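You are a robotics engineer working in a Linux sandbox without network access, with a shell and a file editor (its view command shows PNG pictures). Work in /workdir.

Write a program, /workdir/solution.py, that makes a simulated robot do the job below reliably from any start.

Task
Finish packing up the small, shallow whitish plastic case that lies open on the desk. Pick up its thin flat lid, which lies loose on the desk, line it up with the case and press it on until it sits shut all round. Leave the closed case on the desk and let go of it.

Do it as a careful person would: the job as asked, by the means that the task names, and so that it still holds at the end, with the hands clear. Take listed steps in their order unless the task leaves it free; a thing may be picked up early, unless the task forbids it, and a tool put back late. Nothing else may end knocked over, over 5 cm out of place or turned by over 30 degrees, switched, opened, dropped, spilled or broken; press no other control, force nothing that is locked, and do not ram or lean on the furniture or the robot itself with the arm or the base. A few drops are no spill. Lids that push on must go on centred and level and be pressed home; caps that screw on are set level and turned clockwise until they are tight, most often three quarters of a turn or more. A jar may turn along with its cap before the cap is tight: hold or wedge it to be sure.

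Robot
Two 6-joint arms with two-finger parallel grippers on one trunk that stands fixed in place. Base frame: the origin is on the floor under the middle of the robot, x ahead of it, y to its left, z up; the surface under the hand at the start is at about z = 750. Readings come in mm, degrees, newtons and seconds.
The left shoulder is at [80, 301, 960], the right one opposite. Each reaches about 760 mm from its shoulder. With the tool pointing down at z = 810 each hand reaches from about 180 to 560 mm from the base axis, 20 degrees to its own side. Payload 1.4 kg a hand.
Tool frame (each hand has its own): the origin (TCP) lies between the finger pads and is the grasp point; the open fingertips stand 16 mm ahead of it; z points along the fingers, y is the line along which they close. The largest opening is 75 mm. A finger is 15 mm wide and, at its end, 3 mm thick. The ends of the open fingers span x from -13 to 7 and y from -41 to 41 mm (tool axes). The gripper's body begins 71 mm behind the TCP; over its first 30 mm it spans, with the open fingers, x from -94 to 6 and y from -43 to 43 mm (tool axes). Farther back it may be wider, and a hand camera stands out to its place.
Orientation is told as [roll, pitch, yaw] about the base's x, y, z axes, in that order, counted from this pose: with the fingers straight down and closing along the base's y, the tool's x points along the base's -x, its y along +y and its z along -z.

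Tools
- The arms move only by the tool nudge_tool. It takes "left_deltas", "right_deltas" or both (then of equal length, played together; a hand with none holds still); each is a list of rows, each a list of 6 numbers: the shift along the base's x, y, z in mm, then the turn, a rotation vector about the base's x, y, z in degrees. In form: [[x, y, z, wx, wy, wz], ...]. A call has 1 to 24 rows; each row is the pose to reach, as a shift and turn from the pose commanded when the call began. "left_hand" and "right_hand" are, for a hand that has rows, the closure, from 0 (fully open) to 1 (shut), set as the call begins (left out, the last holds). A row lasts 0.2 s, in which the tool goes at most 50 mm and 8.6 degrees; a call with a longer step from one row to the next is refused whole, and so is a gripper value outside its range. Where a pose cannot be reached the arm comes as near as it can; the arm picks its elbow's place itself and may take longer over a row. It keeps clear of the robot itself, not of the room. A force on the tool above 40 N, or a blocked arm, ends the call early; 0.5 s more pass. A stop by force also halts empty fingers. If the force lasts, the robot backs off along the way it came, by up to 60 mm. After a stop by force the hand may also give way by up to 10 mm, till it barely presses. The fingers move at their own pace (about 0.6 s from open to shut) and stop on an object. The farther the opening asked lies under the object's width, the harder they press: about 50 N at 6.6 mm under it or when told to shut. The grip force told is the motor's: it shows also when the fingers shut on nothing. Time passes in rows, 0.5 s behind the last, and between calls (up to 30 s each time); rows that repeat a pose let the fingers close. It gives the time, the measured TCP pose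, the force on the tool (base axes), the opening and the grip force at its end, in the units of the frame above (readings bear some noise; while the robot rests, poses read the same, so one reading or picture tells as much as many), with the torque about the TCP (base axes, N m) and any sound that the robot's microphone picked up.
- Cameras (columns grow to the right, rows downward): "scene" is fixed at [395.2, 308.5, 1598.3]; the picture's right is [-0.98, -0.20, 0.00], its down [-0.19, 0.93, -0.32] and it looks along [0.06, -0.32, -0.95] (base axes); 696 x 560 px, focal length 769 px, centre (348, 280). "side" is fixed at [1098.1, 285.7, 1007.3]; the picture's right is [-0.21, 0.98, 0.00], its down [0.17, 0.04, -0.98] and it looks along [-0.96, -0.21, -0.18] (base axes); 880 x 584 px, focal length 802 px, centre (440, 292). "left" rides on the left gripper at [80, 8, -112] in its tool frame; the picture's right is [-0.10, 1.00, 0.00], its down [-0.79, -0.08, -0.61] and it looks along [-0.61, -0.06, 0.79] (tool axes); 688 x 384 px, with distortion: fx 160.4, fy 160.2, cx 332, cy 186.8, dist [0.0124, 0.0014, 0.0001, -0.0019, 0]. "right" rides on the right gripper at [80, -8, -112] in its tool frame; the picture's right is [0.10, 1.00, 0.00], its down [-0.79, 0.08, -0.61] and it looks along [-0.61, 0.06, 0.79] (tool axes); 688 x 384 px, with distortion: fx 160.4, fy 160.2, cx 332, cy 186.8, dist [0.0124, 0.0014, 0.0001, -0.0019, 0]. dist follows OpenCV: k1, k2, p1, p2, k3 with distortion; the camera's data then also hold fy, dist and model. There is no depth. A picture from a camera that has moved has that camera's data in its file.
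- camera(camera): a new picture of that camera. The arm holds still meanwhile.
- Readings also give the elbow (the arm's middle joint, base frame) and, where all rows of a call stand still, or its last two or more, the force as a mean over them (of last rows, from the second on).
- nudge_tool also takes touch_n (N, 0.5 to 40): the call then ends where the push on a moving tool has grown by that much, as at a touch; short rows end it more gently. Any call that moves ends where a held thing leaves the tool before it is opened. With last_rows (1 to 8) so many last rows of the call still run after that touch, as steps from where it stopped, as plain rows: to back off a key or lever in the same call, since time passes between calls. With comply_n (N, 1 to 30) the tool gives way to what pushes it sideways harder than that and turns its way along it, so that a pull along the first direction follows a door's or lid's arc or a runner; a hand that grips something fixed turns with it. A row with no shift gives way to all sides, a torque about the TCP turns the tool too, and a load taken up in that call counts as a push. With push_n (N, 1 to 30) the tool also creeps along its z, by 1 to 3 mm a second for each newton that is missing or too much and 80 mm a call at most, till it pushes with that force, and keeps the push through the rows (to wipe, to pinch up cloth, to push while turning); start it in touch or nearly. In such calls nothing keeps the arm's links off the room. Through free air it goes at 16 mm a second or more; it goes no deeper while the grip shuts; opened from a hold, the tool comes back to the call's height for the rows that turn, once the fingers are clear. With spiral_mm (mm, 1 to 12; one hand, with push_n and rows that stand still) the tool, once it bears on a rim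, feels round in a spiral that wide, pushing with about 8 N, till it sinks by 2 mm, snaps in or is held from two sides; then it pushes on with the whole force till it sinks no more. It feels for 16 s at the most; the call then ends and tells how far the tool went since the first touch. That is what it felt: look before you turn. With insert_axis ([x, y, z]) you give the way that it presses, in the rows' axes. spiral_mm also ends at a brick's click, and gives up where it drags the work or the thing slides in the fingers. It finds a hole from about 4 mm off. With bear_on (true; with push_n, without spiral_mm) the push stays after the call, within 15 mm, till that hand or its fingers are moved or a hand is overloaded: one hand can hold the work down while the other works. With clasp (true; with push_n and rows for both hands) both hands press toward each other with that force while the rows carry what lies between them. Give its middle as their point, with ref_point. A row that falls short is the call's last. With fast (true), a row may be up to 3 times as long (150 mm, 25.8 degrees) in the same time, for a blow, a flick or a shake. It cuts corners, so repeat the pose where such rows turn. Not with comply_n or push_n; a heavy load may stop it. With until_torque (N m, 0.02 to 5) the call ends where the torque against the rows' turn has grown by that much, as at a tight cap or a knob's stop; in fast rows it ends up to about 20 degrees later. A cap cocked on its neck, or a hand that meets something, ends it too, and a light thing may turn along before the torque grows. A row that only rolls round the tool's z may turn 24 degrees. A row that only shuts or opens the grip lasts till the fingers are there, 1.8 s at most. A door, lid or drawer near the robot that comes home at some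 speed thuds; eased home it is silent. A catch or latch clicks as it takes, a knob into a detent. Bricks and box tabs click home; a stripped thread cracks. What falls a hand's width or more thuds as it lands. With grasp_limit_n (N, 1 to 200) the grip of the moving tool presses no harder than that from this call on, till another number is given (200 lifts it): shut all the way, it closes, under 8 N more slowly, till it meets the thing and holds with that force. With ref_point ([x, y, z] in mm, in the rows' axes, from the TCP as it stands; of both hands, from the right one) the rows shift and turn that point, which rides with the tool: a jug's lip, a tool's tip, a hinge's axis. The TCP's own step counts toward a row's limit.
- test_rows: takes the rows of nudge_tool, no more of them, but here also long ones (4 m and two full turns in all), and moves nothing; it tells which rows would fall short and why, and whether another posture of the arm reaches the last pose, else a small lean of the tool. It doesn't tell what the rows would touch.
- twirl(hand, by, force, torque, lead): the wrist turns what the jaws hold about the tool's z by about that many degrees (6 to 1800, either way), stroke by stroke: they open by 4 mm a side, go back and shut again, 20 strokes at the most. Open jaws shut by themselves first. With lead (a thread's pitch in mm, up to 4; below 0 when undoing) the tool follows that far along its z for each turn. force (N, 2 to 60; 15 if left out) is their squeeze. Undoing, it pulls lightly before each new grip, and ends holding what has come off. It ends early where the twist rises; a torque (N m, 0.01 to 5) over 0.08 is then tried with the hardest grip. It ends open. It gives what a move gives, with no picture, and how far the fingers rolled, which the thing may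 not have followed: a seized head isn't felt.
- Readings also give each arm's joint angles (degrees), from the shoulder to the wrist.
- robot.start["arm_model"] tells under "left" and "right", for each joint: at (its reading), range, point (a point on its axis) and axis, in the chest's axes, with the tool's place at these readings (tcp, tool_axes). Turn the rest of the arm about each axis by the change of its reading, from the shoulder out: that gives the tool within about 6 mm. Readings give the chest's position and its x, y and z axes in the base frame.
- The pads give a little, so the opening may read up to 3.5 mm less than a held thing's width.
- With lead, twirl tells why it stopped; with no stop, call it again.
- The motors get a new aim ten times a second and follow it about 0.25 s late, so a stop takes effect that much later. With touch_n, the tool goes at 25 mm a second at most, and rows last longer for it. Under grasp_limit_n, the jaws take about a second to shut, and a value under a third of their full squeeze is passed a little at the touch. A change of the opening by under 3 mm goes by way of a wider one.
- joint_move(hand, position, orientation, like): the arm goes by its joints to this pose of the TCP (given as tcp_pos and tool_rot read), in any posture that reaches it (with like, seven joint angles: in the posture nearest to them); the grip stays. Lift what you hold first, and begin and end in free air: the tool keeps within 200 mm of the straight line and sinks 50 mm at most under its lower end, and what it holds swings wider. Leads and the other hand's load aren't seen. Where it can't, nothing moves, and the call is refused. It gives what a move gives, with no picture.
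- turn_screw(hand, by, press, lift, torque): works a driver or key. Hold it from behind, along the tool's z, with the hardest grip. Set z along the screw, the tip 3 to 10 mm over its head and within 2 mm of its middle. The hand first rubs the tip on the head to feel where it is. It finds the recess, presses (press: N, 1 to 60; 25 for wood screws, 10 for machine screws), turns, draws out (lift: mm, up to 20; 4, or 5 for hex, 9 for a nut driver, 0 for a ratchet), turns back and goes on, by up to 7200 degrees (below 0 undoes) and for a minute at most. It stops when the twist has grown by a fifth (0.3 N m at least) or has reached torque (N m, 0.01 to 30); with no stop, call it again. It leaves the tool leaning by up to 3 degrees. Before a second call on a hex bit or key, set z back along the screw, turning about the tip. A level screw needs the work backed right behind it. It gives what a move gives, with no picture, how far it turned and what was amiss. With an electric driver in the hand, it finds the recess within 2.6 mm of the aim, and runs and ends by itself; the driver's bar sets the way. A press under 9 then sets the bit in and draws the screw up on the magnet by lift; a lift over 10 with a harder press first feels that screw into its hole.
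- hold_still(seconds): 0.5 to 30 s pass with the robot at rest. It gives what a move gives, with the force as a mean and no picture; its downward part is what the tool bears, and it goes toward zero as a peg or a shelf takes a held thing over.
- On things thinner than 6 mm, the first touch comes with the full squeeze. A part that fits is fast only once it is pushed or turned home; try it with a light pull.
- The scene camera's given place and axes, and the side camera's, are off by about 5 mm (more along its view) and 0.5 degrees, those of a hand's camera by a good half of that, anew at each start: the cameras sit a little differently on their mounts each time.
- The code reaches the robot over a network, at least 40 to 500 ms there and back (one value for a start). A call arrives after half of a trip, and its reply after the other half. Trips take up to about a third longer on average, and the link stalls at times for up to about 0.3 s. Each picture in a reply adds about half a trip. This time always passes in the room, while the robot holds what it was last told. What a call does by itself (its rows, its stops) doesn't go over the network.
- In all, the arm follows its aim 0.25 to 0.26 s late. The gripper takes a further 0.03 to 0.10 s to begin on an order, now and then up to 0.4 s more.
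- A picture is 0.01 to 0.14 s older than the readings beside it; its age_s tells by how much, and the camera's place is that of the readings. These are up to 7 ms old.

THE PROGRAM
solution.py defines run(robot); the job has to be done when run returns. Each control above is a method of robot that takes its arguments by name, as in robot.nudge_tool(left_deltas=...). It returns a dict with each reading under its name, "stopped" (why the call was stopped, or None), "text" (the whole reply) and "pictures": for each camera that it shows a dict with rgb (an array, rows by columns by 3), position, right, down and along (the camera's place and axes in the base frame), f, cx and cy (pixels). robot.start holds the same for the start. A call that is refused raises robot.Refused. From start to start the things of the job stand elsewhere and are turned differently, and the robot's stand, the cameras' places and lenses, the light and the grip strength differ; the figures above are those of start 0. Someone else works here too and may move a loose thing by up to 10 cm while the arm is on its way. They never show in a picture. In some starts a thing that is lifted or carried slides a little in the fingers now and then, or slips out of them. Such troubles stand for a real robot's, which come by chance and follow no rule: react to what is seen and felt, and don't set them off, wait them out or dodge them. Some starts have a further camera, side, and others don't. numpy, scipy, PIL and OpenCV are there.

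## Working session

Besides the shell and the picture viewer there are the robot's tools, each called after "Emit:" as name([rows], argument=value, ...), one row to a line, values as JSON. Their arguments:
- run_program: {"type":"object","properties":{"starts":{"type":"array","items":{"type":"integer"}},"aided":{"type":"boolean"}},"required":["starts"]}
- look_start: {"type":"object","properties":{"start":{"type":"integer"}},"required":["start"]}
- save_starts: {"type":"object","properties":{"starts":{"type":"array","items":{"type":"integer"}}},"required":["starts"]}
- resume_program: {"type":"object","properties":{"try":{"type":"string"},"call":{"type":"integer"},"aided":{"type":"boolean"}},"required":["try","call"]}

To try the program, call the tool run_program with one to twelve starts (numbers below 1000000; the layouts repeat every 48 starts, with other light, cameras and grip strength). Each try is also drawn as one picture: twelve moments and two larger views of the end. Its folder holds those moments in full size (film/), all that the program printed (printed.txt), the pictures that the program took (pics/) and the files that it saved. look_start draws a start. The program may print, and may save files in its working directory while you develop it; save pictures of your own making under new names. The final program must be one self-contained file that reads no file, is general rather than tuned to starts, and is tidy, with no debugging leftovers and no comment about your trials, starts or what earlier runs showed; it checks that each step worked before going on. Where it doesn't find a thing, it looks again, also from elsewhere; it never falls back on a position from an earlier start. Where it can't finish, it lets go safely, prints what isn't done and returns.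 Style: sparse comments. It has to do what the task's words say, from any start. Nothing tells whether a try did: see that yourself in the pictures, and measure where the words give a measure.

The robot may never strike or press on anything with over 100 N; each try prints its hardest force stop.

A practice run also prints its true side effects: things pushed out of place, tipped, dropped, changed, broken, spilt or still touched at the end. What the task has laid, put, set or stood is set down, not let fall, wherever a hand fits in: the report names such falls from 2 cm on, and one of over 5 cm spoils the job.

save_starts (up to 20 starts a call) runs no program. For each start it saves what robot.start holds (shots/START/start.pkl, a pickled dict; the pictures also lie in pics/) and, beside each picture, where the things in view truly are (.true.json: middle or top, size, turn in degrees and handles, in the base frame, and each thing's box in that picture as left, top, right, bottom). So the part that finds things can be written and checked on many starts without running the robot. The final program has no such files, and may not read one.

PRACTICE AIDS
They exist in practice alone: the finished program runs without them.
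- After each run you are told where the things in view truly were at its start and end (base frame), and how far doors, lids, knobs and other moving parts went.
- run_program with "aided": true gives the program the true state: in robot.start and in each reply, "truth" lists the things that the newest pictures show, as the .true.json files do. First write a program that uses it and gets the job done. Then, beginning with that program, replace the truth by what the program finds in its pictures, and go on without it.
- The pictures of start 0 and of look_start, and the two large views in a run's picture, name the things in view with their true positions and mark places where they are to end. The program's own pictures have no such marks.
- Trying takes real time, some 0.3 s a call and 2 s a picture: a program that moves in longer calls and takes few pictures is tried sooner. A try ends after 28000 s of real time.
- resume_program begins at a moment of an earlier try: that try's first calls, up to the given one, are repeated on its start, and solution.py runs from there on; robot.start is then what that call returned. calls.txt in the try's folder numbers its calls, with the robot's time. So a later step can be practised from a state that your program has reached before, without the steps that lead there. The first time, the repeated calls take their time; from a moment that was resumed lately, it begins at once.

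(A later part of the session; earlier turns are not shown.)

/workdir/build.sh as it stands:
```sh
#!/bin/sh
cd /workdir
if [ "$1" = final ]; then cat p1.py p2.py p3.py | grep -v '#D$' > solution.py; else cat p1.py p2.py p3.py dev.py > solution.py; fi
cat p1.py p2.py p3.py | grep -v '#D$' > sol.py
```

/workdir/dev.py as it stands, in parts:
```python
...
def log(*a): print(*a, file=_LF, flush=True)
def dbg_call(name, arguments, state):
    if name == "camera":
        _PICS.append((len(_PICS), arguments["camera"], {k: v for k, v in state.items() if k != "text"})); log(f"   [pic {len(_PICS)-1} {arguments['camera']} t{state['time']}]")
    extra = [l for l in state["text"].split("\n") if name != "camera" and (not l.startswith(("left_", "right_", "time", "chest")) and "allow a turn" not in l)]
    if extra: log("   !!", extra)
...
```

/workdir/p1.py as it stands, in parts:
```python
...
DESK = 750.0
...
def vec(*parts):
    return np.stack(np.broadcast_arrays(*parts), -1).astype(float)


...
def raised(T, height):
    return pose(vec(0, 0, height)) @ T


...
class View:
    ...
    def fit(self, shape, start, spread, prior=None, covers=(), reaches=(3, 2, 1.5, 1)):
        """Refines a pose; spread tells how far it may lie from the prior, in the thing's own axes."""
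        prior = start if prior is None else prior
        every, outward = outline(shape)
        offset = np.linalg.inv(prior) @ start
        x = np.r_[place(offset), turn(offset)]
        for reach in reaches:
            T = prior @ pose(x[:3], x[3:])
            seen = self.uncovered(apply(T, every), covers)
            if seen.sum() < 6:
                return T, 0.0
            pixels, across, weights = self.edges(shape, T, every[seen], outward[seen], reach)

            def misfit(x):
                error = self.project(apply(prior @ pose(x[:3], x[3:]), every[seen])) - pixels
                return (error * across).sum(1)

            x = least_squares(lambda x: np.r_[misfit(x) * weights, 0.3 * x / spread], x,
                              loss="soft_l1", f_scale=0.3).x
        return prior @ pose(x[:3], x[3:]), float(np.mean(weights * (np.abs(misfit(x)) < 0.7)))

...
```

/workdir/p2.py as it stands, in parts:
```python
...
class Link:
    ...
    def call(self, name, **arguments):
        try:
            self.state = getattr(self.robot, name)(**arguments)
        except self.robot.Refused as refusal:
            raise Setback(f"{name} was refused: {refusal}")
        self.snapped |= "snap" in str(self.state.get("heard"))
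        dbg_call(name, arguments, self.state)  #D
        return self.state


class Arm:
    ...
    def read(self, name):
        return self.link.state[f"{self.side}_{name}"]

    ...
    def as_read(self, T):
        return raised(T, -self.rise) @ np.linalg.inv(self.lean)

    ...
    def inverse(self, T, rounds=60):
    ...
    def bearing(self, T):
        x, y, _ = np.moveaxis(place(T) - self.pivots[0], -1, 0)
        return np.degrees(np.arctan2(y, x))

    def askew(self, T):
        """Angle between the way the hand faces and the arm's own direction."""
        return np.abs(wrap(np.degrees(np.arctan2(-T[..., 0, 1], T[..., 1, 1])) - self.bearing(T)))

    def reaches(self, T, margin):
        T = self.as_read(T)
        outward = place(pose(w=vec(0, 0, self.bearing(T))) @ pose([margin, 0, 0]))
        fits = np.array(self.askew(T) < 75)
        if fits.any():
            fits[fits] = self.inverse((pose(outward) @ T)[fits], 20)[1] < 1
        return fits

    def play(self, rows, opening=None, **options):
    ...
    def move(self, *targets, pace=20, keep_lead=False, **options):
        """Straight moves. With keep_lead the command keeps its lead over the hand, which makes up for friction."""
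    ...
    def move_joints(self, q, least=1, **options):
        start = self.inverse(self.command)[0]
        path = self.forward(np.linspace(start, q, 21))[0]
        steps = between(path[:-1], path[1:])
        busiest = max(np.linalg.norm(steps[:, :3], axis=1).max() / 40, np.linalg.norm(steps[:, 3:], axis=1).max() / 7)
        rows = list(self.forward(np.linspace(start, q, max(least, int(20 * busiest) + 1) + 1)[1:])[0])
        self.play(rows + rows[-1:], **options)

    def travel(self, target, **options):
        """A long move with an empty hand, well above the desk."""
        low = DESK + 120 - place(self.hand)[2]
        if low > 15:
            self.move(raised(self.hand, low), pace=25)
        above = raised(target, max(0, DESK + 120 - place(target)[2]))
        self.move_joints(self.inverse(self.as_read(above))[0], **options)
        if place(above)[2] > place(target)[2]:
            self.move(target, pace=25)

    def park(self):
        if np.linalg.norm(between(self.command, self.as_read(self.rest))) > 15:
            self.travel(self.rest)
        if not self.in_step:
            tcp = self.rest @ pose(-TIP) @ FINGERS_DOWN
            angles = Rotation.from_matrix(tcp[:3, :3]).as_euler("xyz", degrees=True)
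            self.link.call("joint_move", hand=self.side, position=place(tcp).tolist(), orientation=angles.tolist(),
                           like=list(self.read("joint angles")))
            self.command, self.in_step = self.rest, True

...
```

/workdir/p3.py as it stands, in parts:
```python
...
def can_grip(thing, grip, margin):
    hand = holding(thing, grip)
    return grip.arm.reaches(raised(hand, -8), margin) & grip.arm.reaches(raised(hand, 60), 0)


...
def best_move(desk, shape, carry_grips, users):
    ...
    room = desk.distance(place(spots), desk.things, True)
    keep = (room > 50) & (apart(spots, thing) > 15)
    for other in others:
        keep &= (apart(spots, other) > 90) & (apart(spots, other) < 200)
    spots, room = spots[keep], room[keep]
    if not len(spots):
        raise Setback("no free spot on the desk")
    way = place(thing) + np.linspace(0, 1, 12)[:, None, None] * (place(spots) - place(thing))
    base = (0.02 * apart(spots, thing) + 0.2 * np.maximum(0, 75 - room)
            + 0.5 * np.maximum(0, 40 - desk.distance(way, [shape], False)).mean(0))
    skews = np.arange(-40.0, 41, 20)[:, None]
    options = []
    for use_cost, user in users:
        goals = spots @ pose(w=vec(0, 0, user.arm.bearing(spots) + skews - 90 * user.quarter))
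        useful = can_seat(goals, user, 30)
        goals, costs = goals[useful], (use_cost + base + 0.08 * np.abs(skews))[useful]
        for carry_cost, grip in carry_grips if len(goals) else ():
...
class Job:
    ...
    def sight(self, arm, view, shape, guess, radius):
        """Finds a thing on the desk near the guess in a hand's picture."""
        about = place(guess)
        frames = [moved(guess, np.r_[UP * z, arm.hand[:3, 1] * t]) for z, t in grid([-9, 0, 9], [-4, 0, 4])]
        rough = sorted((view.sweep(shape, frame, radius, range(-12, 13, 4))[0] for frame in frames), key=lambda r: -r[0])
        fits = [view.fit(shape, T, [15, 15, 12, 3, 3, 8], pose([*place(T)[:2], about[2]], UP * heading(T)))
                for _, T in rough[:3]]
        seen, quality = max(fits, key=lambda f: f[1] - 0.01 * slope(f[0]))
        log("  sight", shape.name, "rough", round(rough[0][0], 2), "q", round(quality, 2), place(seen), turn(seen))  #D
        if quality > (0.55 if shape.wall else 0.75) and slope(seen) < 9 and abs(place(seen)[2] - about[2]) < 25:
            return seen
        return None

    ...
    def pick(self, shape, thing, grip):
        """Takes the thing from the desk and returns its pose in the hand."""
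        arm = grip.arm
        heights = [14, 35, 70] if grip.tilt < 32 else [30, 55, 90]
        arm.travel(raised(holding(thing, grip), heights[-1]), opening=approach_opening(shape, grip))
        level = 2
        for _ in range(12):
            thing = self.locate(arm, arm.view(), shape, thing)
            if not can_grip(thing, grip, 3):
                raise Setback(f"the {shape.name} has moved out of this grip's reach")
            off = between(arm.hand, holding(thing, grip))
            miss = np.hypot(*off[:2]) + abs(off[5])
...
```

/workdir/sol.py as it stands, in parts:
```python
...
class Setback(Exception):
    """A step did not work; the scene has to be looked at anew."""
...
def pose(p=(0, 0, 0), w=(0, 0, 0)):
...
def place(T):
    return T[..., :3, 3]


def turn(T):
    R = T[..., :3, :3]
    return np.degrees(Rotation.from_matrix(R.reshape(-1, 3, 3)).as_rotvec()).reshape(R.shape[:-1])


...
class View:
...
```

Emit:
run_program(starts=[6,19], aided=true)

```text
start 6: the program crashed; ended at 5 s after 3 calls; force stops 0; side effects: none; picture: runs/013_start6/film.png
truly, at the start (base frame, mm): small plastic case middle [589.0, 171.0, 756.0], turned 151.0 degrees; plastic case lid middle [474.0, -49.0, 752.0], turned -135.0 degrees; pen middle [573.0, -219.0, 755.0], turned -65.0 degrees; stubby screwdriver middle [629.0, -148.0, 766.0], turned -25.0 degrees
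truly, at the end (base frame, mm): small plastic case middle [589.0, 171.0, 756.0], turned 151.0 degrees; kitchen scale middle [283.0, -594.0, 759.0], turned -135.0 degrees; kitchen scale tare button middle [183.0, -572.0, 769.0], slid to -0.0 (shut 0.0, open 2.0); cereal bowl middle [530.0, -544.0, 784.0], turned -135.0 degrees; dock power button middle [489.0, -645.0, 802.0], slid to -0.0 (shut 0.0, open 2.0); drive dock middle [481.0, -693.0, 776.0], turned -135.0 degrees; computer mouse middle [651.0, -396.0, 769.0], turned -129.0 degrees; pen middle [573.0, -219.0, 755.0], turned -65.0 degrees
truly, parts that move: dock power button slides from 0 (shut) to 2 (open) mm: -0 at the start, -0 to -0 on the way, -0 at the end; dock copy button slides from 0 (shut) to 2 (open) mm: -0 at the start, -0 to -0 on the way, -0 at the end; kitchen scale tare button slides from 0 (shut) to 2 (open) mm: -0 at the start, -0 to -0 on the way, -0 at the end
Traceback (most recent call last):
  File "solution.py", line 836, in run
    try: _run(robot)
         ~~~~^^^^^^^
  File "solution.py", line 803, in run
    job.step()
    ~~~~~~~~^^
  File "solution.py", line 771, in step
    desk = self.survey()
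  File "solution.py", line 582, in survey
    view = View(self.link.call("camera", camera="scene")["pictures"]["scene"])
                ~~~~~~~~~~~~~~^^^^^^^^^^^^^^^^^^^^^^^^^^
  File "solution.py", line 303, in call
    dbg_call(name, arguments, self.state)  #D
    ~~~~~~~~^^^^^^^^^^^^^^^^^^^^^^^^^^^^^
  File "solution.py", line 821, in dbg_call
    _PICS.append((len(_PICS), arguments["camera"], {k: v for k, v in state.items() if k != "text"})); log(f"   [pic {len(_PICS)-1} {arguments['camera']} t{state['time']}]")
                                                                                                                                                           ~~~~~^^^^^^^^
KeyError: 'time'

start 19: the program crashed; ended at 5 s after 3 calls; force stops 0; side effects: none; picture: runs/013_start19/film.png
truly, at the start (base frame, mm): small plastic case middle [593.0, 156.0, 756.0], turned 60.0 degrees; plastic case lid middle [438.0, -85.0, 752.0], turned -135.0 degrees; pen middle [537.0, -255.0, 755.0], turned -65.0 degrees; stubby screwdriver middle [594.0, -184.0, 766.0], turned -25.0 degrees; right control key middle [673.0, -312.0, 775.0], slid to -0.0 (shut 0.0, open 4.0); menu key middle [688.0, -293.0, 775.0], slid to -0.0 (shut 0.0, open 4.0)
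truly, at the end (base frame, mm): small plastic case middle [593.0, 156.0, 756.0], turned 60.0 degrees; kitchen scale middle [247.0, -629.0, 759.0], turned -135.0 degrees; kitchen scale tare button middle [148.0, -607.0, 769.0], slid to -0.0 (shut 0.0, open 2.0); cereal bowl middle [495.0, -580.0, 784.0], turned -135.0 degrees; drive dock middle [445.0, -728.0, 776.0], turned -135.0 degrees; computer mouse middle [615.0, -431.0, 769.0], turned -129.0 degrees; pen middle [537.0, -255.0, 755.0], turned -65.0 degrees
truly, parts that move: right control key slides from 0 (shut) to 4 (open) mm: -0 at the start, -0 to -0 on the way, -0 at the end; menu key slides from 0 (shut) to 4 (open) mm: -0 at the start, -0 to -0 on the way, -0 at the end; kitchen scale tare button slides from 0 (shut) to 2 (open) mm: -0 at the start, -0 to -0 on the way, -0 at the end
Traceback (most recent call last):
  File "solution.py", line 836, in run
    try: _run(robot)
         ~~~~^^^^^^^
  File "solution.py", line 803, in run
    job.step()
    ~~~~~~~~^^
  File "solution.py", line 771, in step
    desk = self.survey()
  File "solution.py", line 582, in survey
    view = View(self.link.call("camera", camera="scene")["pictures"]["scene"])
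                ~~~~~~~~~~~~~~^^^^^^^^^^^^^^^^^^^^^^^^^^
  File "solution.py", line 303, in call
    dbg_call(name, arguments, self.state)  #D
    ~~~~~~~~^^^^^^^^^^^^^^^^^^^^^^^^^^^^^
  File "solution.py", line 821, in dbg_call
    _PICS.append((len(_PICS), arguments["camera"], {k: v for k, v in state.items() if k != "text"})); log(f"   [pic {len(_PICS)-1} {arguments['camera']} t{state['time']}]")
                                                                                                                                                           ~~~~~^^^^^^^^
KeyError: 'time'
```

```bash
cd /workdir
cat > lg.sh <<'EOF'
#!/bin/sh
# usage: lg.sh RUN [grep -v pattern]
cut -c1-190 /workdir/runs/$1*/log.txt | sed 's/  */ /g; s/\[ /[/g' | grep -Ev "${2:-XXXX}"
EOF
chmod +x lg.sh; ls runs | tail -2; ./lg.sh 013_start6
```

```text
013_start19
013_start6
 l t2.1 [271.8 451.6 939.6] lag [-1. 2.3 -0.4 -0.1 0.5 -0.3] Fz 1.0 op 75.0
 r t5.3 [274.5 -449. 939.3] lag [1.6 -0.1 -0.7 -0.3 0.6 -0.1] Fz 1.5 op 75.0
```

```bash
cd /workdir && python3 - <<'EOF'
import pickle,numpy as np
from sol import *
np.set_printoptions(precision=2,suppress=True,linewidth=200)
L=pickle.load(open('runs/012_start11/log.pkl','rb'))
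print(L[0][-1].keys(), L[0][-1]['text'])
M=[]
for tag,cam,p,R,o in L:
    if cam=='right':
        T=np.linalg.inv(pose(p,turn(R)))@View(o['pictures'][cam]).pose;M.append(np.r_[place(T),turn(T)])
print(np.mean(M,0),np.std(M,0),np.abs(M-np.mean(M,0)).max(0))
EOF
python3 - <<'EOF'
s=open('/workdir/p2.py').read()
s=s.replace('''        try:
            self.state = getattr(self.robot, name)(**arguments)
        except self.robot.Refused as refusal:
            raise Setback(f"{name} was refused: {refusal}")
        self.snapped |= "snap" in str(self.state.get("heard"))
        dbg_call(name, arguments, self.state)  #D
        return self.state
''','''        try:
            reply = getattr(self.robot, name)(**arguments)
        except self.robot.Refused as refusal:
            raise Setback(f"{name} was refused: {refusal}")
        self.state = {**self.state, **reply}
        self.snapped |= "snap" in str(reply.get("heard"))
        dbg_call(name, arguments, self.state)  #D
        return reply
''')
open('/workdir/p2.py','w').write(s)
EOF
./build.sh dev
```

```text
dict_keys(['stopped', 'text', 'taken', 'truth', 'pictures']) taken
[  80.55   -6.89 -111.17  -30.59  -27.78   81.08] [0.19 0.14 0.16 0.04 0.04 0.03] [0.45 0.26 0.33 0.1  0.08 0.07]
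```

Emit:
run_program(starts=[6], aided=true)

```text
start 6: the program ran to its end; ended at 210 s after 108 calls; force stops 0; side effects: none; picture: runs/014_start6/film.png
truly, at the start (base frame, mm): small plastic case middle [589.0, 171.0, 756.0], turned 151.0 degrees; plastic case lid middle [474.0, -49.0, 752.0], turned -135.0 degrees; pen middle [573.0, -219.0, 755.0], turned -65.0 degrees; stubby screwdriver middle [629.0, -148.0, 766.0], turned -25.0 degrees
truly, at the end (base frame, mm): small plastic case middle [376.0, -19.0, 756.0], turned -179.0 degrees; kitchen scale middle [283.0, -594.0, 759.0], turned -135.0 degrees; kitchen scale tare button middle [183.0, -572.0, 769.0], slid to -0.0 (shut 0.0, open 2.0); cereal bowl middle [530.0, -544.0, 784.0], turned -135.0 degrees; dock power button middle [489.0, -645.0, 802.0], slid to -0.0 (shut 0.0, open 2.0); dock copy button middle [433.0, -701.0, 802.0], slid to -0.0 (shut 0.0, open 2.0); drive dock middle [481.0, -693.0, 776.0], turned -135.0 degrees; computer mouse middle [651.0, -396.0, 769.0], turned -129.0 degrees; pen middle [573.0, -219.0, 755.0], turned -65.0 degrees
truly, parts that move: dock power button slides from 0 (shut) to 2 (open) mm: -0 at the start, -0 to -0 on the way, -0 at the end; dock copy button slides from 0 (shut) to 2 (open) mm: -0 at the start, -0 to -0 on the way, -0 at the end; left control key slides from 0 (shut) to 4 (open) mm: -0 at the start, -0 to -0 on the way, -0 at the end; system key slides from 0 (shut) to 4 (open) mm: -0 at the start, -0 to -0 on the way, -0 at the end; left alt key slides from 0 (shut) to 4 (open) mm: -0 at the start, -0 to -0 on the way, -0 at the end; left shift key slides from 0 (shut) to 4 (open) mm: -0 at the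 start, -0 to -0 on the way, -0 at the end; z key slides from 0 (shut) to 4 (open) mm: -0 at the start, -0 to -0 on the way, -0 at the end; right control key slides from 0 (shut) to 4 (open) mm: -0 at the start, -0 to -0 on the way, -0 at the end
Setback: the lid does not show clearly in the fingers.
Setback: the lid does not show clearly in the fingers.
Setback: the lid does not show clearly in the fingers.
Setback: the lid does not show clearly in the fingers.
Not done: the lid is not pressed onto the case.
```

```bash
cd /workdir && ./lg.sh 014_start6 '\[pic'
```

```text
 l t2.1 [272.5 451.1 939.7] lag [-0.3 1.8 -0.3 -0.1 0.5 -0.2] Fz 2.4 op 75.0
 r t5.3 [274.4 -449.1 939.2] lag [1.5 -0.2 -0.8 -0.3 0.6 -0.1] Fz 1.4 op 75.0
survey {'lid': array([470.9, -50.4, 755. , 45. ]), 'case': array([586.8, 168.5, 762. , 150. ])}
relocate left (2, np.float64(18.0), np.float64(-0.0)) [380. -20. 762.] -178.83912988952588
 l t18.2 [587. 168.6 874.1] lag [1.5 -0.2 4.6 -0. -0.7 0.4] Fz 0.5 op 56.1
 l t19.4 [587.1 168.3 832.1] lag [0.2 -0.1 0.1 0.4 0.3 0.2] Fz -0.1 op 56.1
 sight case rough 0.58 q 0.96 [592.2 165.7 762.4] [0.4 0.9 151.2]
 off [5.7 -2. -69.7 -1. 0.1 1.1] level 2
 l t21.6 [594.2 165.9 805. ] lag [1.7 -0.6 8.1 0.3 -0.8 -0.4] Fz 0.3 op 56.1
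 sight case rough 0.48 q 0.93 [592.5 168.6 762.4] [0.7 -0.1 151.4]
 off [-1.3 2.5 -42.6 0.4 1.6 0.7] level 1
 l t23.8 [593.8 166.9 774.8] lag [2.6 -2. 6.9 0. -1. -0.3] Fz 1.0 op 56.1
 sight case rough 0.13 q 0.82 [592.9 168. 761.5] [-0.4 0.1 151.2]
 off [-1. 1.1 -13.3 0. -0.1 -0.3] level 0
 l t26.8 [593.2 168.6 750.4] lag [3. -1.5 14.3 0.1 -0.6 0.2] Fz 4.5 op 56.1
 down [0.4 0.5 -11.6 0. 0.4 0.5]
 l t29.6 [594.5 169.9 750.2] lag [4.3 -0.2 14.1 0.3 -1.1 0. ] Fz 3.6 op 33.7
 l t31.5 [591.3 170.4 770.1] lag [-3.2 0.5 -12.1 0.2 1. 0. ] Fz -1.6 op 33.7
 l t35.9 [378.4 -18.7 773.9] lag [-1.6 1.3 -6.1 0.2 0.5 -0.4] Fz -1.7 op 33.7
 l t37.3 [381.6 -22.4 767. ] lag [1.6 -2.4 7. -0.5 -0.2 -0.3] Fz 2.2 op 33.7
 l t39.3 [381. -22.6 752.1] lag [2.6 -4.9 19.1 -1. -0.5 -0.5] Fz 7.6 op 33.8
 l t41.2 [381.7 -27.7 753.8] lag [3.3 -10.1 20.8 -2.3 -0.6 -0.7] Fz 0.2 op 55.6
 l t43.7 [380.5 -26.5 790.9] lag [-1.3 1.3 -7.9 0.6 0.5 -0. ] Fz -1.5 op 55.6
 l t45.1 [379.5 -24.9 861.5] lag [-0.9 1.6 -8.5 0.7 0.7 -0.1] Fz -1.6 op 55.6
 l t49.3 [275.4 451.5 939.7] lag [2.6 2.1 -0.3 0.3 0.1 0.2] Fz 0.2 op 55.6
survey {'lid': array([470.9, -50.4, 755. , 45. ]), 'case': array([374., -19., 762., 0.])}
direct right (0, np.float64(6.0), np.float64(-0.0))
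 r t56.8 [472.3 -52.3 875.7] lag [1.4 -1.9 5.7 0.3 -0.7 -0.2] Fz -2.7 op 57.9
 r t58.0 [469. -53.2 813.7] lag [-1.9 -2.8 -11.3 -0.8 1.1 -0.2] Fz -0.5 op 57.9
 sight lid rough 1.0 q 1.0 [478.3 -35.5 757.6] [0.5 -2.2 44.2]
 off [7.6 16.4 -56.7 2.1 -2.9 -0.6] level 2
 r t60.2 [478.2 -38.4 797.4] lag [-0.3 -4.4 -4. -0.3 0.4 0.3] Fz 0.2 op 57.9
 sight lid rough 1.0 q 1.0 [475.4 -34.9 755.2] [0.1 -0.5 44.2]
 off [-3. 3.3 -42.2 -0.2 0.3 -0.5] level 1
 r t62.2 [479.6 -32.5 781.1] lag [4.2 -1.8 8.2 0.6 -0.8 0. ] Fz 0.7 op 57.9
 sight lid rough 1.0 q 1.0 [474.3 -35.4 754.5] [0.8 0.5 44.1]
 off [-5. -3.1 -26.7 -0.3 1.9 0.2] level 0
 r t64.0 [472.4 -36.6 762.9] lag [2. -2.9 2.1 -0.3 -0.4 -0.1] Fz 0.3 op 57.9
 sight lid rough 1.0 q 1.0 [474.9 -35.6 754.8] [-0.2 -0.4 44.3]
 off [2.3 1.1 -8.2 0.8 -0.9 0.3] level 0
 r t66.4 [476.9 -32.5 751.9] lag [4.1 0.2 11. -0. -0.6 -0.3] Fz 4.4 op 57.6
 down [2.1 3.1 -3.1 0.3 -0.2 -0.1]
 r t68.6 [478. -32.5 751.8] lag [5.2 0.1 10.9 0.1 -1.1 -0.1] Fz 2.7 op 35.2
 r t70.5 [474.4 -36. 773.3] lag [-3.6 -3.4 -10.4 -0.8 1.1 0. ] Fz -1.6 op 35.2
 r t72.9 [366.3 -81.6 784.8] lag [-2.8 -2.3 -3.6 -0.3 1. 0.1] Fz -1.3 op 35.2
 held q 0.6 0.42 [-0. 0. 0. 0. -0. -0.]
 sight case rough 0.75 q 1.0 [379.3 -8.7 763.4] [1.4 0.8 0.3]
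 r t76.4 [382.3 -34.5 788.3] lag [1.6 -3.3 2.2 0. -0.3 0.2] Fz 0.2 op 35.2
 held q 0.52 0.16 [0. 0. 0. -0. -0. -0.]
SETBACK the lid does not show clearly in the fingers
 r t78.2 [379.6 -37.4 799.3] lag [-2.6 -3. -9. -0.9 1.2 -0.1] Fz -2.2 op 35.2
 r t80.5 [476.5 -33.7 784. ] lag [1.7 1.9 4. 0.1 -0.7 -0.1] Fz 0.6 op 35.2
 r t81.9 [476.5 -33.5 768.2] lag [1.7 2.1 8.2 0.2 -0.8 -0.2] Fz 1.3 op 35.2
 r t83.8 [476. -33.5 751.4] lag [2.9 4.2 19.7 0.4 -1.2 0. ] Fz 6.2 op 35.2
 r t86.0 [474.8 -33.5 753.1] lag [1.7 4.1 21.4 0.2 -1.1 -0. ] Fz 0.4 op 57.9
 r t88.6 [471.9 -34.9 789.4] lag [-2.9 -1.4 -8.7 -0.6 1. 0.1] Fz -0.7 op 57.9
 r t90.1 [499.4 -17.6 876. ] lag [27.6 17.2 6. 4.3 -6.7 0.1] Fz -2.1 op 57.9
 r t94.2 [272.8 -450.8 939. ] lag [-0.1 -1.9 -1. 0.2 0.5 0.5] Fz 1.4 op 57.9
survey {'lid': array([467.4, -49.7, 755. , 45. ]), 'case': array([374., -19., 762., 0.])}
direct right (0, np.float64(6.0), np.float64(-0.0))
 r t102.0 [468.6 -51.1 873.6] lag [1.3 -1.4 3.6 0.1 -0.9 -0.2] Fz -2.1 op 57.9
 r t103.1 [467.4 -50. 823.6] lag [0.1 -0.3 -1.4 -0.3 -0.2 -0.2] Fz 0.9 op 57.9
 sight lid rough 1.0 q 1.0 [473.5 -37.8 755.2] [-1.9 -1.2 44.7]
 off [4. 13.8 -68.2 -1. -1.6 -0.1] level 2
 r t105.2 [473.5 -35.2 799.2] lag [2.2 0.7 7.8 0.7 -0.5 0.1] Fz 2.1 op 57.9
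 sight lid rough 1.0 q 1.0 [470.7 -35.3 754.5] [-0.1 -0.2 44.5]
 off [-3. -0. -44.7 -1.1 0.1 -0.6] level 1
 r t107.3 [471. -34.8 769.1] lag [2.7 1.1 7.9 0.7 -0.5 0. ] Fz 1.0 op 57.9
 sight lid rough 1.0 q 1.0 [470.4 -35. 755.2] [0.4 0.2 44.5]
 off [-0.6 -0.2 -13.8 0.4 0.2 0.1] level 0
 r t110.0 [470.7 -35. 751.5] lag [3. 1.1 16.4 0.3 -0.5 -0.1] Fz 6.2 op 57.9
 down [0.3 -0. -3.5 -0.4 -0.1 -0.1]
 r t112.3 [469.4 -33.3 751.2] lag [1.6 2.8 16.1 0.9 -0.5 -0.1] Fz 4.3 op 35.0
 r t114.5 [465.8 -35.7 773. ] lag [-3.6 -2.3 -10.2 -0.7 1.1 0. ] Fz -3.2 op 35.0
 r t116.9 [363.7 -78.3 784.6] lag [-1.5 -1.1 -3.5 -0.2 0.8 0.2] Fz -0.8 op 35.0
 held q 0.51 0.51 [-1. 3. -4.3 0. -10. 0.5]
SETBACK the lid does not show clearly in the fingers
 r t118.7 [359.9 -81.2 796.4] lag [-3.8 -2.9 -8.1 -0.6 0.9 0.1] Fz -2.5 op 35.0
 r t121.1 [471.1 -32.7 783.1] lag [0.6 2.3 3.1 -0. -0.7 -0.1] Fz 0.1 op 35.0
 r t122.5 [472.1 -32.8 766.4] lag [1.6 2.2 6.4 -0. -0.7 -0.1] Fz 1.4 op 35.0
 r t124.4 [472.4 -32.9 751.4] lag [3.6 4.3 17.8 0.3 -1.2 -0. ] Fz 5.0 op 35.0
 r t126.2 [472.6 -32.1 752.7] lag [3.8 5.1 19.1 0.4 -1.4 0. ] Fz 0.7 op 58.2
 r t128.8 [471. -34.4 788.4] lag [-1.6 -2.3 -9.3 -0.6 1. 0. ] Fz -2.6 op 58.2
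 r t130.2 [471.3 -34.7 867.4] lag [0.3 -0.3 -2.6 -0.1 0.3 0. ] Fz -2.2 op 58.2
 r t134.2 [275.7 -447. 940.1] lag [2.8 1.9 0.1 0.1 0.4 0.9] Fz 1.5 op 58.2
survey {'lid': array([466. , -46.9, 755. , 45. ]), 'case': array([374., -19., 762., 0.])}
direct right (0, np.float64(6.0), np.float64(-0.0))
 r t141.2 [465.8 -47.9 872.4] lag [-0.2 -1. 2.4 0.3 -0.7 -0.5] Fz 0.1 op 58.2
 r t142.4 [468.6 -46.7 831.3] lag [2.7 0.1 6.3 0.3 -0.9 -0.6] Fz 1.4 op 58.2
 sight lid rough 1.0 q 1.0 [470.7 -34.7 755.2] [0.1 -0.1 45.5]
 off [2. 11.9 -76.1 -0.2 0.9 1.1] level 2
 r t144.6 [467.9 -37.9 787.9] lag [-0.1 -2.9 4.2 -0.1 -0.3 -0.4] Fz -0.3 op 58.2
 sight lid rough 1.0 q 1.0 [469.1 -32.9 754.8] [-0.1 -0.1 45.7]
 off [1.1 5. -33.1 0.4 -0.8 0. ] level 1
 r t146.6 [472.5 -31.1 771. ] lag [3.4 -1.1 6.2 0.2 -0.6 -0.1] Fz 0.9 op 58.2
 sight lid rough 1.0 q 1.0 [468.9 -32.2 755.2] [0.1 0.1 45.9]
 off [-3.6 -1.2 -15.9 -0.3 0.4 -0.1] level 0
 r t149.3 [471. -30.8 751.5] lag [5.5 0.3 14.7 0.5 -1.1 0.1] Fz 5.0 op 58.0
 down [2.1 1.5 -3.5 0.3 -0.4 0.2]
 r t151.5 [470.4 -29.8 751.3] lag [4.9 1.3 14.5 0.8 -0.8 0.1] Fz 5.4 op 35.0
 r t153.5 [468.2 -32.2 773.6] lag [-2.2 -2.4 -9.6 -0.8 1. -0.1] Fz -1.5 op 35.0
 r t155.8 [366.1 -79.6 785.1] lag [-1.4 -1. -2.9 -0.2 0.9 0.6] Fz -0.1 op 35.0
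 held q 0.28 0.28 [-3. 2. -0.1 0.1 -5. 0.3]
SETBACK the lid does not show clearly in the fingers
 r t157.8 [362.6 -82.2 798.1] lag [-3.5 -2.6 -7. -0.4 0.8 -0. ] Fz -1.4 op 35.0
 r t160.2 [471.4 -32. 783.3] lag [2.5 0.2 3.3 -0. -0.7 -0.4] Fz 0.0 op 35.0
 r t161.5 [473.1 -31.7 767.9] lag [4.2 0.6 7.9 0.1 -0.9 -0.5] Fz 0.6 op 35.0
 r t163.5 [469.7 -30.7 751. ] lag [5. 2.1 18.9 0.2 -1. -0.5] Fz 5.7 op 35.0
 r t165.8 [470.2 -31.3 752.8] lag [5.5 1.5 20.7 0.1 -1. -0.6] Fz 0.2 op 58.2
 r t168.4 [468.5 -33.4 791. ] lag [-1.7 -2.1 -6.8 -0.4 0.7 0. ] Fz -0.3 op 58.2
 r t169.8 [468.5 -34.2 874.3] lag [-0. -0.8 4.3 0.3 -0.6 0.1] Fz -2.3 op 58.2
 r t173.8 [276.1 -447.7 940.8] lag [3.2 1.2 0.8 0.1 0.4 0.9] Fz 2.1 op 58.2
survey {'lid': array([463.8, -47.6, 755. , 45. ]), 'case': array([374., -19., 762., 0.])}
direct right (0, np.float64(6.0), np.float64(-0.0))
 r t179.3 [464.5 -48.6 873.3] lag [0.7 -1. 3.3 0. -0.8 -0.4] Fz -1.8 op 58.2
 r t180.5 [466.7 -47.8 830.1] lag [2.9 -0.2 5.1 0.1 -0.9 -0.5] Fz 1.3 op 58.2
 sight lid rough 1.0 q 1.0 [469.1 -35.2 755.1] [-0.4 0. 46.1]
 off [2.2 13. -74.9 -0.5 0.7 1.6] level 2
 r t182.3 [467.9 -35.6 788.8] lag [1.9 -1. 3.9 -0.1 -0.2 -0.4] Fz -0.3 op 58.2
 sight lid rough 1.0 q 1.0 [467.1 -32.2 754.8] [-0.4 0.3 46.4]
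 off [-0.7 3.6 -34. -0.3 -0.4 0.2] level 1
 r t184.0 [469.5 -30.5 772.1] lag [4.2 0.4 7. 0.6 -0.3 -0.3] Fz 0.5 op 58.2
 sight lid rough 1.0 q 1.0 [467.3 -31.5 754.9] [1. -0.1 46.4]
 off [-2.1 -1.3 -17.2 0.3 0.4 -0.1] level 0
 r t186.3 [468.6 -30.3 751.5] lag [5.4 1.9 15.5 0.5 -1.1 -0.2] Fz 5.8 op 57.7
 down [1.2 1.5 -3.5 -0.1 -0.7 0.1]
 r t188.5 [467.6 -29.2 751.2] lag [4.4 3.1 15.2 0.7 -0.9 -0.1] Fz 5.6 op 35.0
 r t190.5 [465.6 -31.7 773.7] lag [-2. -2.5 -9.4 -0.7 1.1 -0.2] Fz -2.7 op 35.0
 r t192.8 [365.8 -77. 785.2] lag [-1. 0.5 -2.7 -0. 0.9 0.3] Fz -1.5 op 35.0
 held q 0.58 0.58 [-4. 3. -0.1 0.1 -5. 0.3]
SETBACK the lid does not show clearly in the fingers
 r t194.5 [363.1 -79.4 798.6] lag [-2.7 -2.4 -6.6 -0.6 0.8 -0. ] Fz -1.5 op 35.0
 r t196.8 [469.4 -31.6 783.7] lag [2. 0.2 3.7 0. -0.7 -0.2] Fz 0.3 op 35.0
 r t198.2 [470.3 -30.2 767.8] lag [3. 1.7 7.8 0.1 -0.9 -0.2] Fz 1.6 op 35.0
 r t200.2 [469.3 -30.2 751.1] lag [4.9 3.3 18.9 0.3 -1.5 -0.1] Fz 4.8 op 35.0
 r t202.0 [469.1 -29.9 752.7] lag [4.7 3.6 20.5 0.2 -1.6 -0.1] Fz -0.4 op 58.1
 r t204.6 [465.8 -32. 788.8] lag [-3.3 -2.2 -8.8 -0.5 1.2 0.1] Fz -2.5 op 58.1
 r t205.9 [465.5 -32. 874.6] lag [-0.3 0.1 4.6 0.2 -0.3 0.2] Fz -3.2 op 58.1
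 r t209.9 [275.1 -449.2 937.9] lag [2.2 -0.3 -2.1 0.1 0.3 0.5] Fz 2.1 op 58.1
```

```bash
cd /workdir && python3 - <<'EOF'
s=open('p1.py').read()
s=s.replace('''            x = least_squares(lambda x: np.r_[misfit(x) * weights, 0.3 * x / spread], x,
                              loss="soft_l1", f_scale=0.3).x
''','''            x = x + least_squares(lambda dx: np.r_[misfit(x + dx) * weights, 0.3 * (x + dx) / spread], np.zeros(6),
                                  loss="soft_l1", f_scale=0.3, ftol=1e-4).x
''')
open('p1.py','w').write(s)
s=open('p2.py').read()
i=s.index("    def travel(");j=s.index("    def park(")
s=s[:i]+'''    def aloft(self, T):
        height = max(0, DESK + 115 - place(T)[2])
        return self.outward(raised(T, height), -0.5 * height)

    def travel(self, target, **options):
        """A long move with an empty hand, well above the desk."""
        if place(self.hand)[2] < DESK + 100:
            self.move(self.aloft(self.hand), pace=25)
        self.move_joints(self.inverse(self.as_read(self.aloft(target)))[0], **options)
        if place(target)[2] < DESK + 115:
            self.move(target, pace=25)

'''+s[j:]
s=s.replace('''    def reaches(self, T, margin):
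        T = self.as_read(T)
        outward = place(pose(w=vec(0, 0, self.bearing(T))) @ pose([margin, 0, 0]))
        fits = np.array(self.askew(T) < 75)
        if fits.any():
            fits[fits] = self.inverse((pose(outward) @ T)[fits], 20)[1] < 1
        return fits
''','''    def outward(self, T, distance):
        return pose(place(pose(w=vec(0, 0, self.bearing(T))) @ pose([distance, 0, 0]))) @ T

    def reaches(self, T, margin):
        fits = np.array(self.askew(T) < 75)
        if fits.any():
            fits[fits] = self.inverse(self.outward(self.as_read(T), margin)[fits], 20)[1] < 1
        return fits
''')
open('p2.py','w').write(s)
s=open('p3.py').read()
s=s.replace("grip.arm.reaches(raised(hand, 60), 0)","grip.arm.reaches(raised(hand, 60), margin / 2)")
s=s.replace("heights = [14, 35, 70] if grip.tilt < 32 else [30, 55, 90]","heights = [14, 32, 60] if grip.tilt < 32 else [30, 50, 80]")
s=s.replace('''                for _, T in rough[:3]]''','''                for T in (guess, rough[0][1], rough[1][1])]''')
s=s.replace("base = (0.02 * apart","base = (0.04 * apart")
open('p3.py','w').write(s)
EOF
./build.sh dev
```

```text
(no output)
```

Emit:
run_program(starts=[6,19], aided=true)

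```text
start 6: the program ran to its end; ended at 89 s after 52 calls; force stops 0; side effects: none; picture: runs/015_start6/film.png
truly, at the start (base frame, mm): small plastic case middle [589.0, 171.0, 756.0], turned 151.0 degrees; plastic case lid middle [474.0, -49.0, 752.0], turned -135.0 degrees; pen middle [573.0, -219.0, 755.0], turned -65.0 degrees; stubby screwdriver middle [629.0, -148.0, 766.0], turned -25.0 degrees
truly, at the end (base frame, mm): small plastic case middle [381.0, -7.0, 756.0], turned -179.0 degrees; kitchen scale middle [283.0, -594.0, 759.0], turned -135.0 degrees; kitchen scale tare button middle [183.0, -572.0, 769.0], slid to -0.0 (shut 0.0, open 2.0); cereal bowl middle [530.0, -544.0, 784.0], turned -135.0 degrees; dock power button middle [489.0, -645.0, 802.0], slid to -0.0 (shut 0.0, open 2.0); dock copy button middle [433.0, -701.0, 802.0], slid to -0.0 (shut 0.0, open 2.0); drive dock middle [481.0, -693.0, 776.0], turned -135.0 degrees; computer mouse middle [651.0, -396.0, 769.0], turned -129.0 degrees; pen middle [573.0, -219.0, 755.0], turned -65.0 degrees
truly, parts that move: dock power button slides from 0 (shut) to 2 (open) mm: -0 at the start, -0 to -0 on the way, -0 at the end; dock copy button slides from 0 (shut) to 2 (open) mm: -0 at the start, -0 to -0 on the way, -0 at the end; left control key slides from 0 (shut) to 4 (open) mm: -0 at the start, -0 to -0 on the way, -0 at the end; system key slides from 0 (shut) to 4 (open) mm: -0 at the start, -0 to -0 on the way, -0 at the end; left alt key slides from 0 (shut) to 4 (open) mm: -0 at the start, -0 to -0 on the way, -0 at the end; left shift key slides from 0 (shut) to 4 (open) mm: -0 at the start, -0 to -0 on the way, -0 at the end; z key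 slides from 0 (shut) to 4 (open) mm: -0 at the start, -0 to -0 on the way, -0 at the end; right control key slides from 0 (shut) to 4 (open) mm: -0 at the start, -0 to -0 on the way, -0 at the end
The case is shut.

start 19: the program ran to its end; ended at 245 s after 127 calls; force stops 0; side effects: none; picture: runs/015_start19/film.png
truly, at the start (base frame, mm): small plastic case middle [593.0, 156.0, 756.0], turned 60.0 degrees; plastic case lid middle [438.0, -85.0, 752.0], turned -135.0 degrees; pen middle [537.0, -255.0, 755.0], turned -65.0 degrees; stubby screwdriver middle [594.0, -184.0, 766.0], turned -25.0 degrees; right control key middle [673.0, -312.0, 775.0], slid to -0.0 (shut 0.0, open 4.0); menu key middle [688.0, -293.0, 775.0], slid to -0.0 (shut 0.0, open 4.0)
truly, at the end (base frame, mm): small plastic case middle [582.0, 158.0, 756.0], turned 62.0 degrees; kitchen scale middle [247.0, -629.0, 759.0], turned -135.0 degrees; kitchen scale tare button middle [148.0, -607.0, 769.0], slid to -0.0 (shut 0.0, open 2.0); cereal bowl middle [495.0, -580.0, 784.0], turned -135.0 degrees; drive dock middle [445.0, -728.0, 776.0], turned -135.0 degrees; computer mouse middle [615.0, -431.0, 769.0], turned -129.0 degrees; pen middle [537.0, -255.0, 755.0], turned -65.0 degrees
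truly, parts that move: right control key slides from 0 (shut) to 4 (open) mm: -0 at the start, -0 to -0 on the way, -0 at the end; menu key slides from 0 (shut) to 4 (open) mm: -0 at the start, -0 to -0 on the way, -0 at the end; function key slides from 0 (shut) to 4 (open) mm: -0 at the start, -0 to -0 on the way, -0 at the end; right alt key slides from 0 (shut) to 4 (open) mm: -0 at the start, -0 to -0 on the way, -0 at the end; space key slides from 0 (shut) to 4 (open) mm: -0 at the start, -0 to -0 on the way, -0 at the end; slash key slides from 0 (shut) to 4 (open) mm: -0 at the start, -0 to -0 on the way, -0 at the end; right shift key slides from 0 (shut) to 4 (open) mm: -0 at the start, -0 to -0 on the way, -0 at the end; full stop key slides from 0 (shut) to 4 (open) mm: -0 at the start, -0 to -0 on the way, -0 at the end
Setback: the case is out of reach for this grip on the lid.
Setback: the left arm was stopped: stopped in row 6 (left hand): the arm was blocked (hand on something outside); the commanded pose is now the measured one.
Setback: the case is not where it was.
Setback: the case is out of reach for this grip on the lid.
Setback: the case is not where it was.
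Not done: the lid is not pressed onto the case.
```

```bash
cd /workdir && ./lg.sh 015_start6 '\[pic' | sed -n '/^direct/,$p' | sed -n '14,80p'; ./lg.sh 015_start19 '\[pic|^ [lr] t| off '
```

```text
 r t56.7 [475.1 -32.1 751.7] lag [2. 3.4 13.9 0.8 -0.6 0.3] Fz 5.4 op 35.1
 r t58.7 [471. -35. 773.2] lag [-4.1 -2.9 -10.5 -0.8 1.2 0. ] Fz -1.5 op 35.1
 r t61.0 [365. -75.5 785.3] lag [-0.8 -1. -3.1 -0.2 0.8 -0. ] Fz -0.9 op 35.1
 held q 0.98 0.98 [-2.3 2.6 -0.1 0.4 -1.2 0.9]
 sight case rough 0.73 q 1.0 [377.2 -5. 764.7] [2. 0.7 -0. ]
 r t63.9 [379.6 -31.3 787.9] lag [2.2 -2.2 2.4 -0.1 -0.7 0.2] Fz -0.2 op 35.1
 held q 0.93 0.93 [-0. 0.1 -0.4 0.9 0.1 0.1]
 case q 0.99 [-2. 1.7 -0.2 0. -0. -0.1]
 REL hover [-1. 26.9 29.2] [2.1 3.1 0.3] TRUE [-0.9 27. 30.5] yaw 0.0 tilt 5 case [375.0, -16.0, 756.0]
 r t65.7 [376.6 -12.7 775.7] lag [1.8 -1.4 2.3 0.1 -0.6 -0. ] Fz 0.3 op 35.1
 held q 0.97 0.97 [0.5 0.2 0.2 0.6 0.2 -0.2]
 case q 1.0 [0. 0.3 0. 0. -0. 0.1]
 REL hover [-3.4 8.3 17.1] [2.1 4.8 -0.4] TRUE [-3. 8. 18.5] yaw -1.0 tilt 7 case [375.0, -16.0, 756.0]
 r t67.1 [378.5 -7.1 770.8] lag [2.2 -0.6 2.5 0.7 -0.3 0. ] Fz 0.4 op 35.1
 held q 0.95 0.8 [-0.3 0.4 -0.1 -0.8 0. 0.1]
 case q 0.0 [0. 0. 0. 0. 0. 0.]
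 REL hover [-1.9 2.3 12.1] [3.2 4.8 0.1] TRUE [-1. 3. 13.5] yaw 0.0 tilt 7 case [375.0, -16.0, 756.0]
 r t69.2 [380.3 -4. 764.5] lag [3.9 1.5 8.8 0.7 -0.4 0.2] Fz 2.7 op 35.1
 REL land [-0. -0.8 5.8] [3. 4.5 0.2] TRUE [0. 1. 7.5] yaw 0.0 tilt 7 case [375.0, -16.0, 756.0]
 r t72.2 [384. 3.7 764.2] lag [-1.4 -1.9 8.6 0.1 0.2 0.3] Fz 1.9 op 35.1
 REL slid [3.6 -8.4 5.6] [3.6 5. 0.2] TRUE [0. -0. 6.5] yaw 1.0 tilt 7 case [379.0, -9.0, 757.0]
 r t74.5 [385.8 5.6 763.6] lag [-0.7 -1. 11. -0. 0.7 0.3] Fz 5.1 op 35.1
 REL level [5.2 -10.2 4.6] [0.2 0.5 0. ] TRUE [0. -0. 5.5] yaw 1.0 tilt 2 case [380.0, -8.0, 756.0]
 !! ['heard: snap']
 r t76.3 [384.8 4.7 760.2] lag [16.8 21.3 38.7 4.9 -3.3 0.1] Fz 13.5 op 35.1
 r t78.1 [384. 4.7 759.1] lag [24.1 30.9 53.4 6.9 -4.7 0.1] Fz 17.8 op 35.1
 r t79.9 [386. 4.4 762.9] lag [4.7 4.4 10.9 1.3 -0.8 0. ] Fz 3.4 op 35.1
SNAP True
 r t81.7 [386.4 4.8 763.4] lag [5. 4.8 11.4 1.4 -0.9 0. ] Fz 0.7 op 57.7
 r t84.1 [383.1 1.5 799. ] lag [-3.2 -3.3 -9.4 -1. 1.1 -0. ] Fz -0.9 op 57.7
 r t85.4 [358.8 -19.7 860.1] lag [-0.2 1.3 -4.9 -0.3 0.3 0.1] Fz -0.9 op 57.7
 r t89.2 [275.2 -449.7 939.8] lag [2.3 -0.7 -0.2 -0.4 0.5 0.1] Fz 0.4 op 57.7
survey {'lid': array([437.7, -75.2, 755. , 45. ]), 'case': array([593.1, 161.4, 762. , 60. ])}
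direct left (3, np.float64(24.0), np.float64(-0.0))
 sight lid rough 1.0 q 1.0 [434.9 -72.3 752.6] [0.6 0.2 44.1]
 sight lid rough 1.0 q 1.0 [436.7 -73.1 754.4] [-0.1 0.1 44.2]
 sight lid rough 1.0 q 1.0 [436.9 -74. 755.1] [-0.2 -0. 44. ]
 down [0.8 -0.5 -4.2 0. 0. 0. ]
 held q 0.8 0.81 [2.7 -0.6 -1.6 1.8 -0.3 -0.5]
 sight case rough 0.21 q 0.67 [591. 162.4 759.8] [2.1 1.3 58.7]
SETBACK the case is out of reach for this grip on the lid
survey {'lid': array([442.6, -77.3, 755. , 45. ]), 'case': array([593.1, 161.4, 762. , 60. ])}
direct left (3, np.float64(28.0), np.float64(-0.0))
 sight lid rough 1.0 q 1.0 [442.7 -76.5 757.6] [-1.8 -1.1 44.1]
 sight lid rough 1.0 q 1.0 [442.3 -75.4 753.7] [-0.3 -0.1 44.6]
 sight lid rough 1.0 q 1.0 [442.6 -75.8 754.4] [-0.2 -0.1 44.5]
 down [-0.1 -0.3 -3.8 -0.2 -0. -0.1]
 held q 0.78 0.76 [1.1 -0.6 -0.6 1.5 -0.1 0.2]
 sight case rough 0.19 q 0.66 [590.9 161.7 759.2] [2.8 2.1 59.1]
 held q 0.94 0.94 [-0.2 0.7 0.1 -1.7 0.2 0.1]
 case q 0.33 [-0.2 -0.6 0.2 0. 0. -0.1]
 held q 0.76 0.76 [0.7 -0.5 -0.3 1.2 0.6 0.1]
 sight case rough 0.51 q 0.88 [590.5 160.6 763.9] [-1. 0.5 58.9]
 held q 0.69 0.52 [-0.4 -0.3 0.2 1.1 -1.1 0.7]
 case q 0.98 [-1.2 -2.8 1. -0. 0. 0.1]
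 REL hover [-10.1 30.1 11.4] [4.7 5.2 0.4] TRUE [-10. 30.2 10.5] yaw -1.0 tilt 8 case [593.0, 156.0, 756.0]
 held q 0.84 0.84 [0. 0.2 0.4 0.1 -0.2 -0.6]
 case q 0.0 [0. 0. 0. 0. 0. 0.]
 REL hover [-5.3 8.7 16.4] [3.1 4.7 -0.7] TRUE [-4.6 7.7 15.5] yaw -1.0 tilt 7 case [593.0, 156.0, 756.0]
 held q 0.86 0.84 [-0.4 0.2 -0.2 -1.5 -0. 0.4]
 case q 0.27 [0.9 -0.5 2.1 -0. 0.1 0.3]
 REL hover [-2. 3.8 15. ] [1.7 3.2 0.3] TRUE [-0.7 3.1 14.5] yaw 0.0 tilt 6 case [593.0, 156.0, 756.0]
 REL land [1.3 1.5 10.8] [3.1 3.6 0.1] TRUE [3.1 0.7 10.5] yaw -1.0 tilt 7 case [593.0, 156.0, 756.0]
 REL slid [11.8 -9.7 9.3] [3.3 3.2 0.1] TRUE [13.4 -10.6 9.5] yaw -1.0 tilt 6 case [593.0, 156.0, 756.0]
 REL level [14.6 -10.4 5.2] [0.7 0.4 0.1] TRUE [15.8 -12.7 4.5] yaw -1.0 tilt 4 case [593.0, 155.0, 757.0]
 !! ['stops so far: 1', 'stopped in row 6 (left hand): the arm was blocked (hand on something outside); the commanded pose is now the measured one']
SETBACK the left arm was stopped: stopped in row 6 (left hand): the arm was blocked (hand on something outside); the commanded pose is now the measured one
 !! ['stops so far: 1']
 !! ['stops so far: 1']
 !! ['stops so far: 1']
 !! ['stops so far: 1']
 !! ['stops so far: 1']
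 !! ['stops so far: 1']
 !! ['stops so far: 1']
 !! ['stops so far: 1']
survey {'lid': array([441.2, -75.9, 755. , 45. ]), 'case': array([582.1, 164.3, 762. , 60. ])}
direct left (3, np.float64(24.0), np.float64(-0.0))
 !! ['stops so far: 1']
 !! ['stops so far: 1']
 sight lid rough 1.0 q 1.0 [442.2 -73.5 758.6] [-1.6 -2.3 44.9]
 !! ['stops so far: 1']
 sight lid rough 1.0 q 1.0 [441.4 -73.4 754.3] [-0.4 0.3 44.9]
 !! ['stops so far: 1']
 sight lid rough 1.0 q 1.0 [441.1 -73.7 754.4] [0.1 -0.1 45. ]
 !! ['stops so far: 1']
 down [2.9 -0.2 -4.2 -0.3 -0.5 -0.2]
 !! ['stops so far: 1']
 !! ['stops so far: 1']
 !! ['stops so far: 1']
 held q 0.84 0.84 [2. 1.2 -1.1 0.8 -0.3 -0.4]
 sight case rough 0.05 q 0.54 [581.9 164. 757.8] [1.4 2.6 59.8]
SETBACK the case is not where it was
 !! ['stops so far: 1']
 !! ['stops so far: 1']
 !! ['stops so far: 1']
 !! ['stops so far: 1']
 !! ['stops so far: 1']
 !! ['stops so far: 1']
 !! ['stops so far: 1']
 !! ['stops so far: 1']
survey {'lid': array([443.3, -76.6, 755. , 45. ]), 'case': array([582.1, 164.3, 762. , 60. ])}
direct left (3, np.float64(22.0), np.float64(-0.0))
 !! ['stops so far: 1']
 !! ['stops so far: 1']
 sight lid rough 1.0 q 1.0 [441.4 -73.6 756.2] [0.2 -0. 45.7]
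 !! ['stops so far: 1']
 sight lid rough 1.0 q 1.0 [443. -73.7 754.6] [-0.2 0.1 45.3]
 !! ['stops so far: 1']
 sight lid rough 1.0 q 1.0 [442.9 -74.8 754.5] [-0.1 -0.2 45.7]
 !! ['stops so far: 1']
 down [1.5 0.4 -4.4 -0.3 -0. 0. ]
 !! ['stops so far: 1']
 !! ['stops so far: 1']
 !! ['stops so far: 1']
 held q 0.79 0.79 [2.1 0.8 -1.3 0.9 -0.3 -0.5]
 sight case rough 0.04 q 0.59 [587.3 164.7 753.1] [-1.3 3. 58.1]
SETBACK the case is out of reach for this grip on the lid
 !! ['stops so far: 1']
 !! ['stops so far: 1']
 !! ['stops so far: 1']
 !! ['stops so far: 1']
 !! ['stops so far: 1']
 !! ['stops so far: 1']
 !! ['stops so far: 1']
 !! ['stops so far: 1']
survey {'lid': array([435.5, -70.2, 755. , 45. ]), 'case': array([582.1, 164.3, 762. , 60. ])}
direct left (3, np.float64(24.0), np.float64(-0.0))
 !! ['stops so far: 1']
 !! ['stops so far: 1']
 sight lid rough 1.0 q 1.0 [434.8 -66.2 760.9] [1. -3. 45.5]
 !! ['stops so far: 1']
 sight lid rough 1.0 q 1.0 [433.1 -69.5 754. ] [-0.1 0.2 45.2]
 !! ['stops so far: 1']
 sight lid rough 1.0 q 1.0 [433.3 -70.4 754.9] [-0.1 -0.5 45.6]
 !! ['stops so far: 1']
 down [-0.4 -0.1 -4.1 -0.1 0.3 -0.2]
 !! ['stops so far: 1']
 !! ['stops so far: 1']
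 !! ['stops so far: 1']
 held q 0.82 0.85 [1.2 -2. -0.6 1. -0. -0.5]
 sight case rough 0.02 q 0.55 [579.7 163.9 759.5] [2.2 2.9 60.3]
SETBACK the case is not where it was
 !! ['stops so far: 1']
 !! ['stops so far: 1']
 !! ['stops so far: 1']
 !! ['stops so far: 1']
 !! ['stops so far: 1']
 !! ['stops so far: 1']
 !! ['stops so far: 1']
 !! ['stops so far: 1']
```

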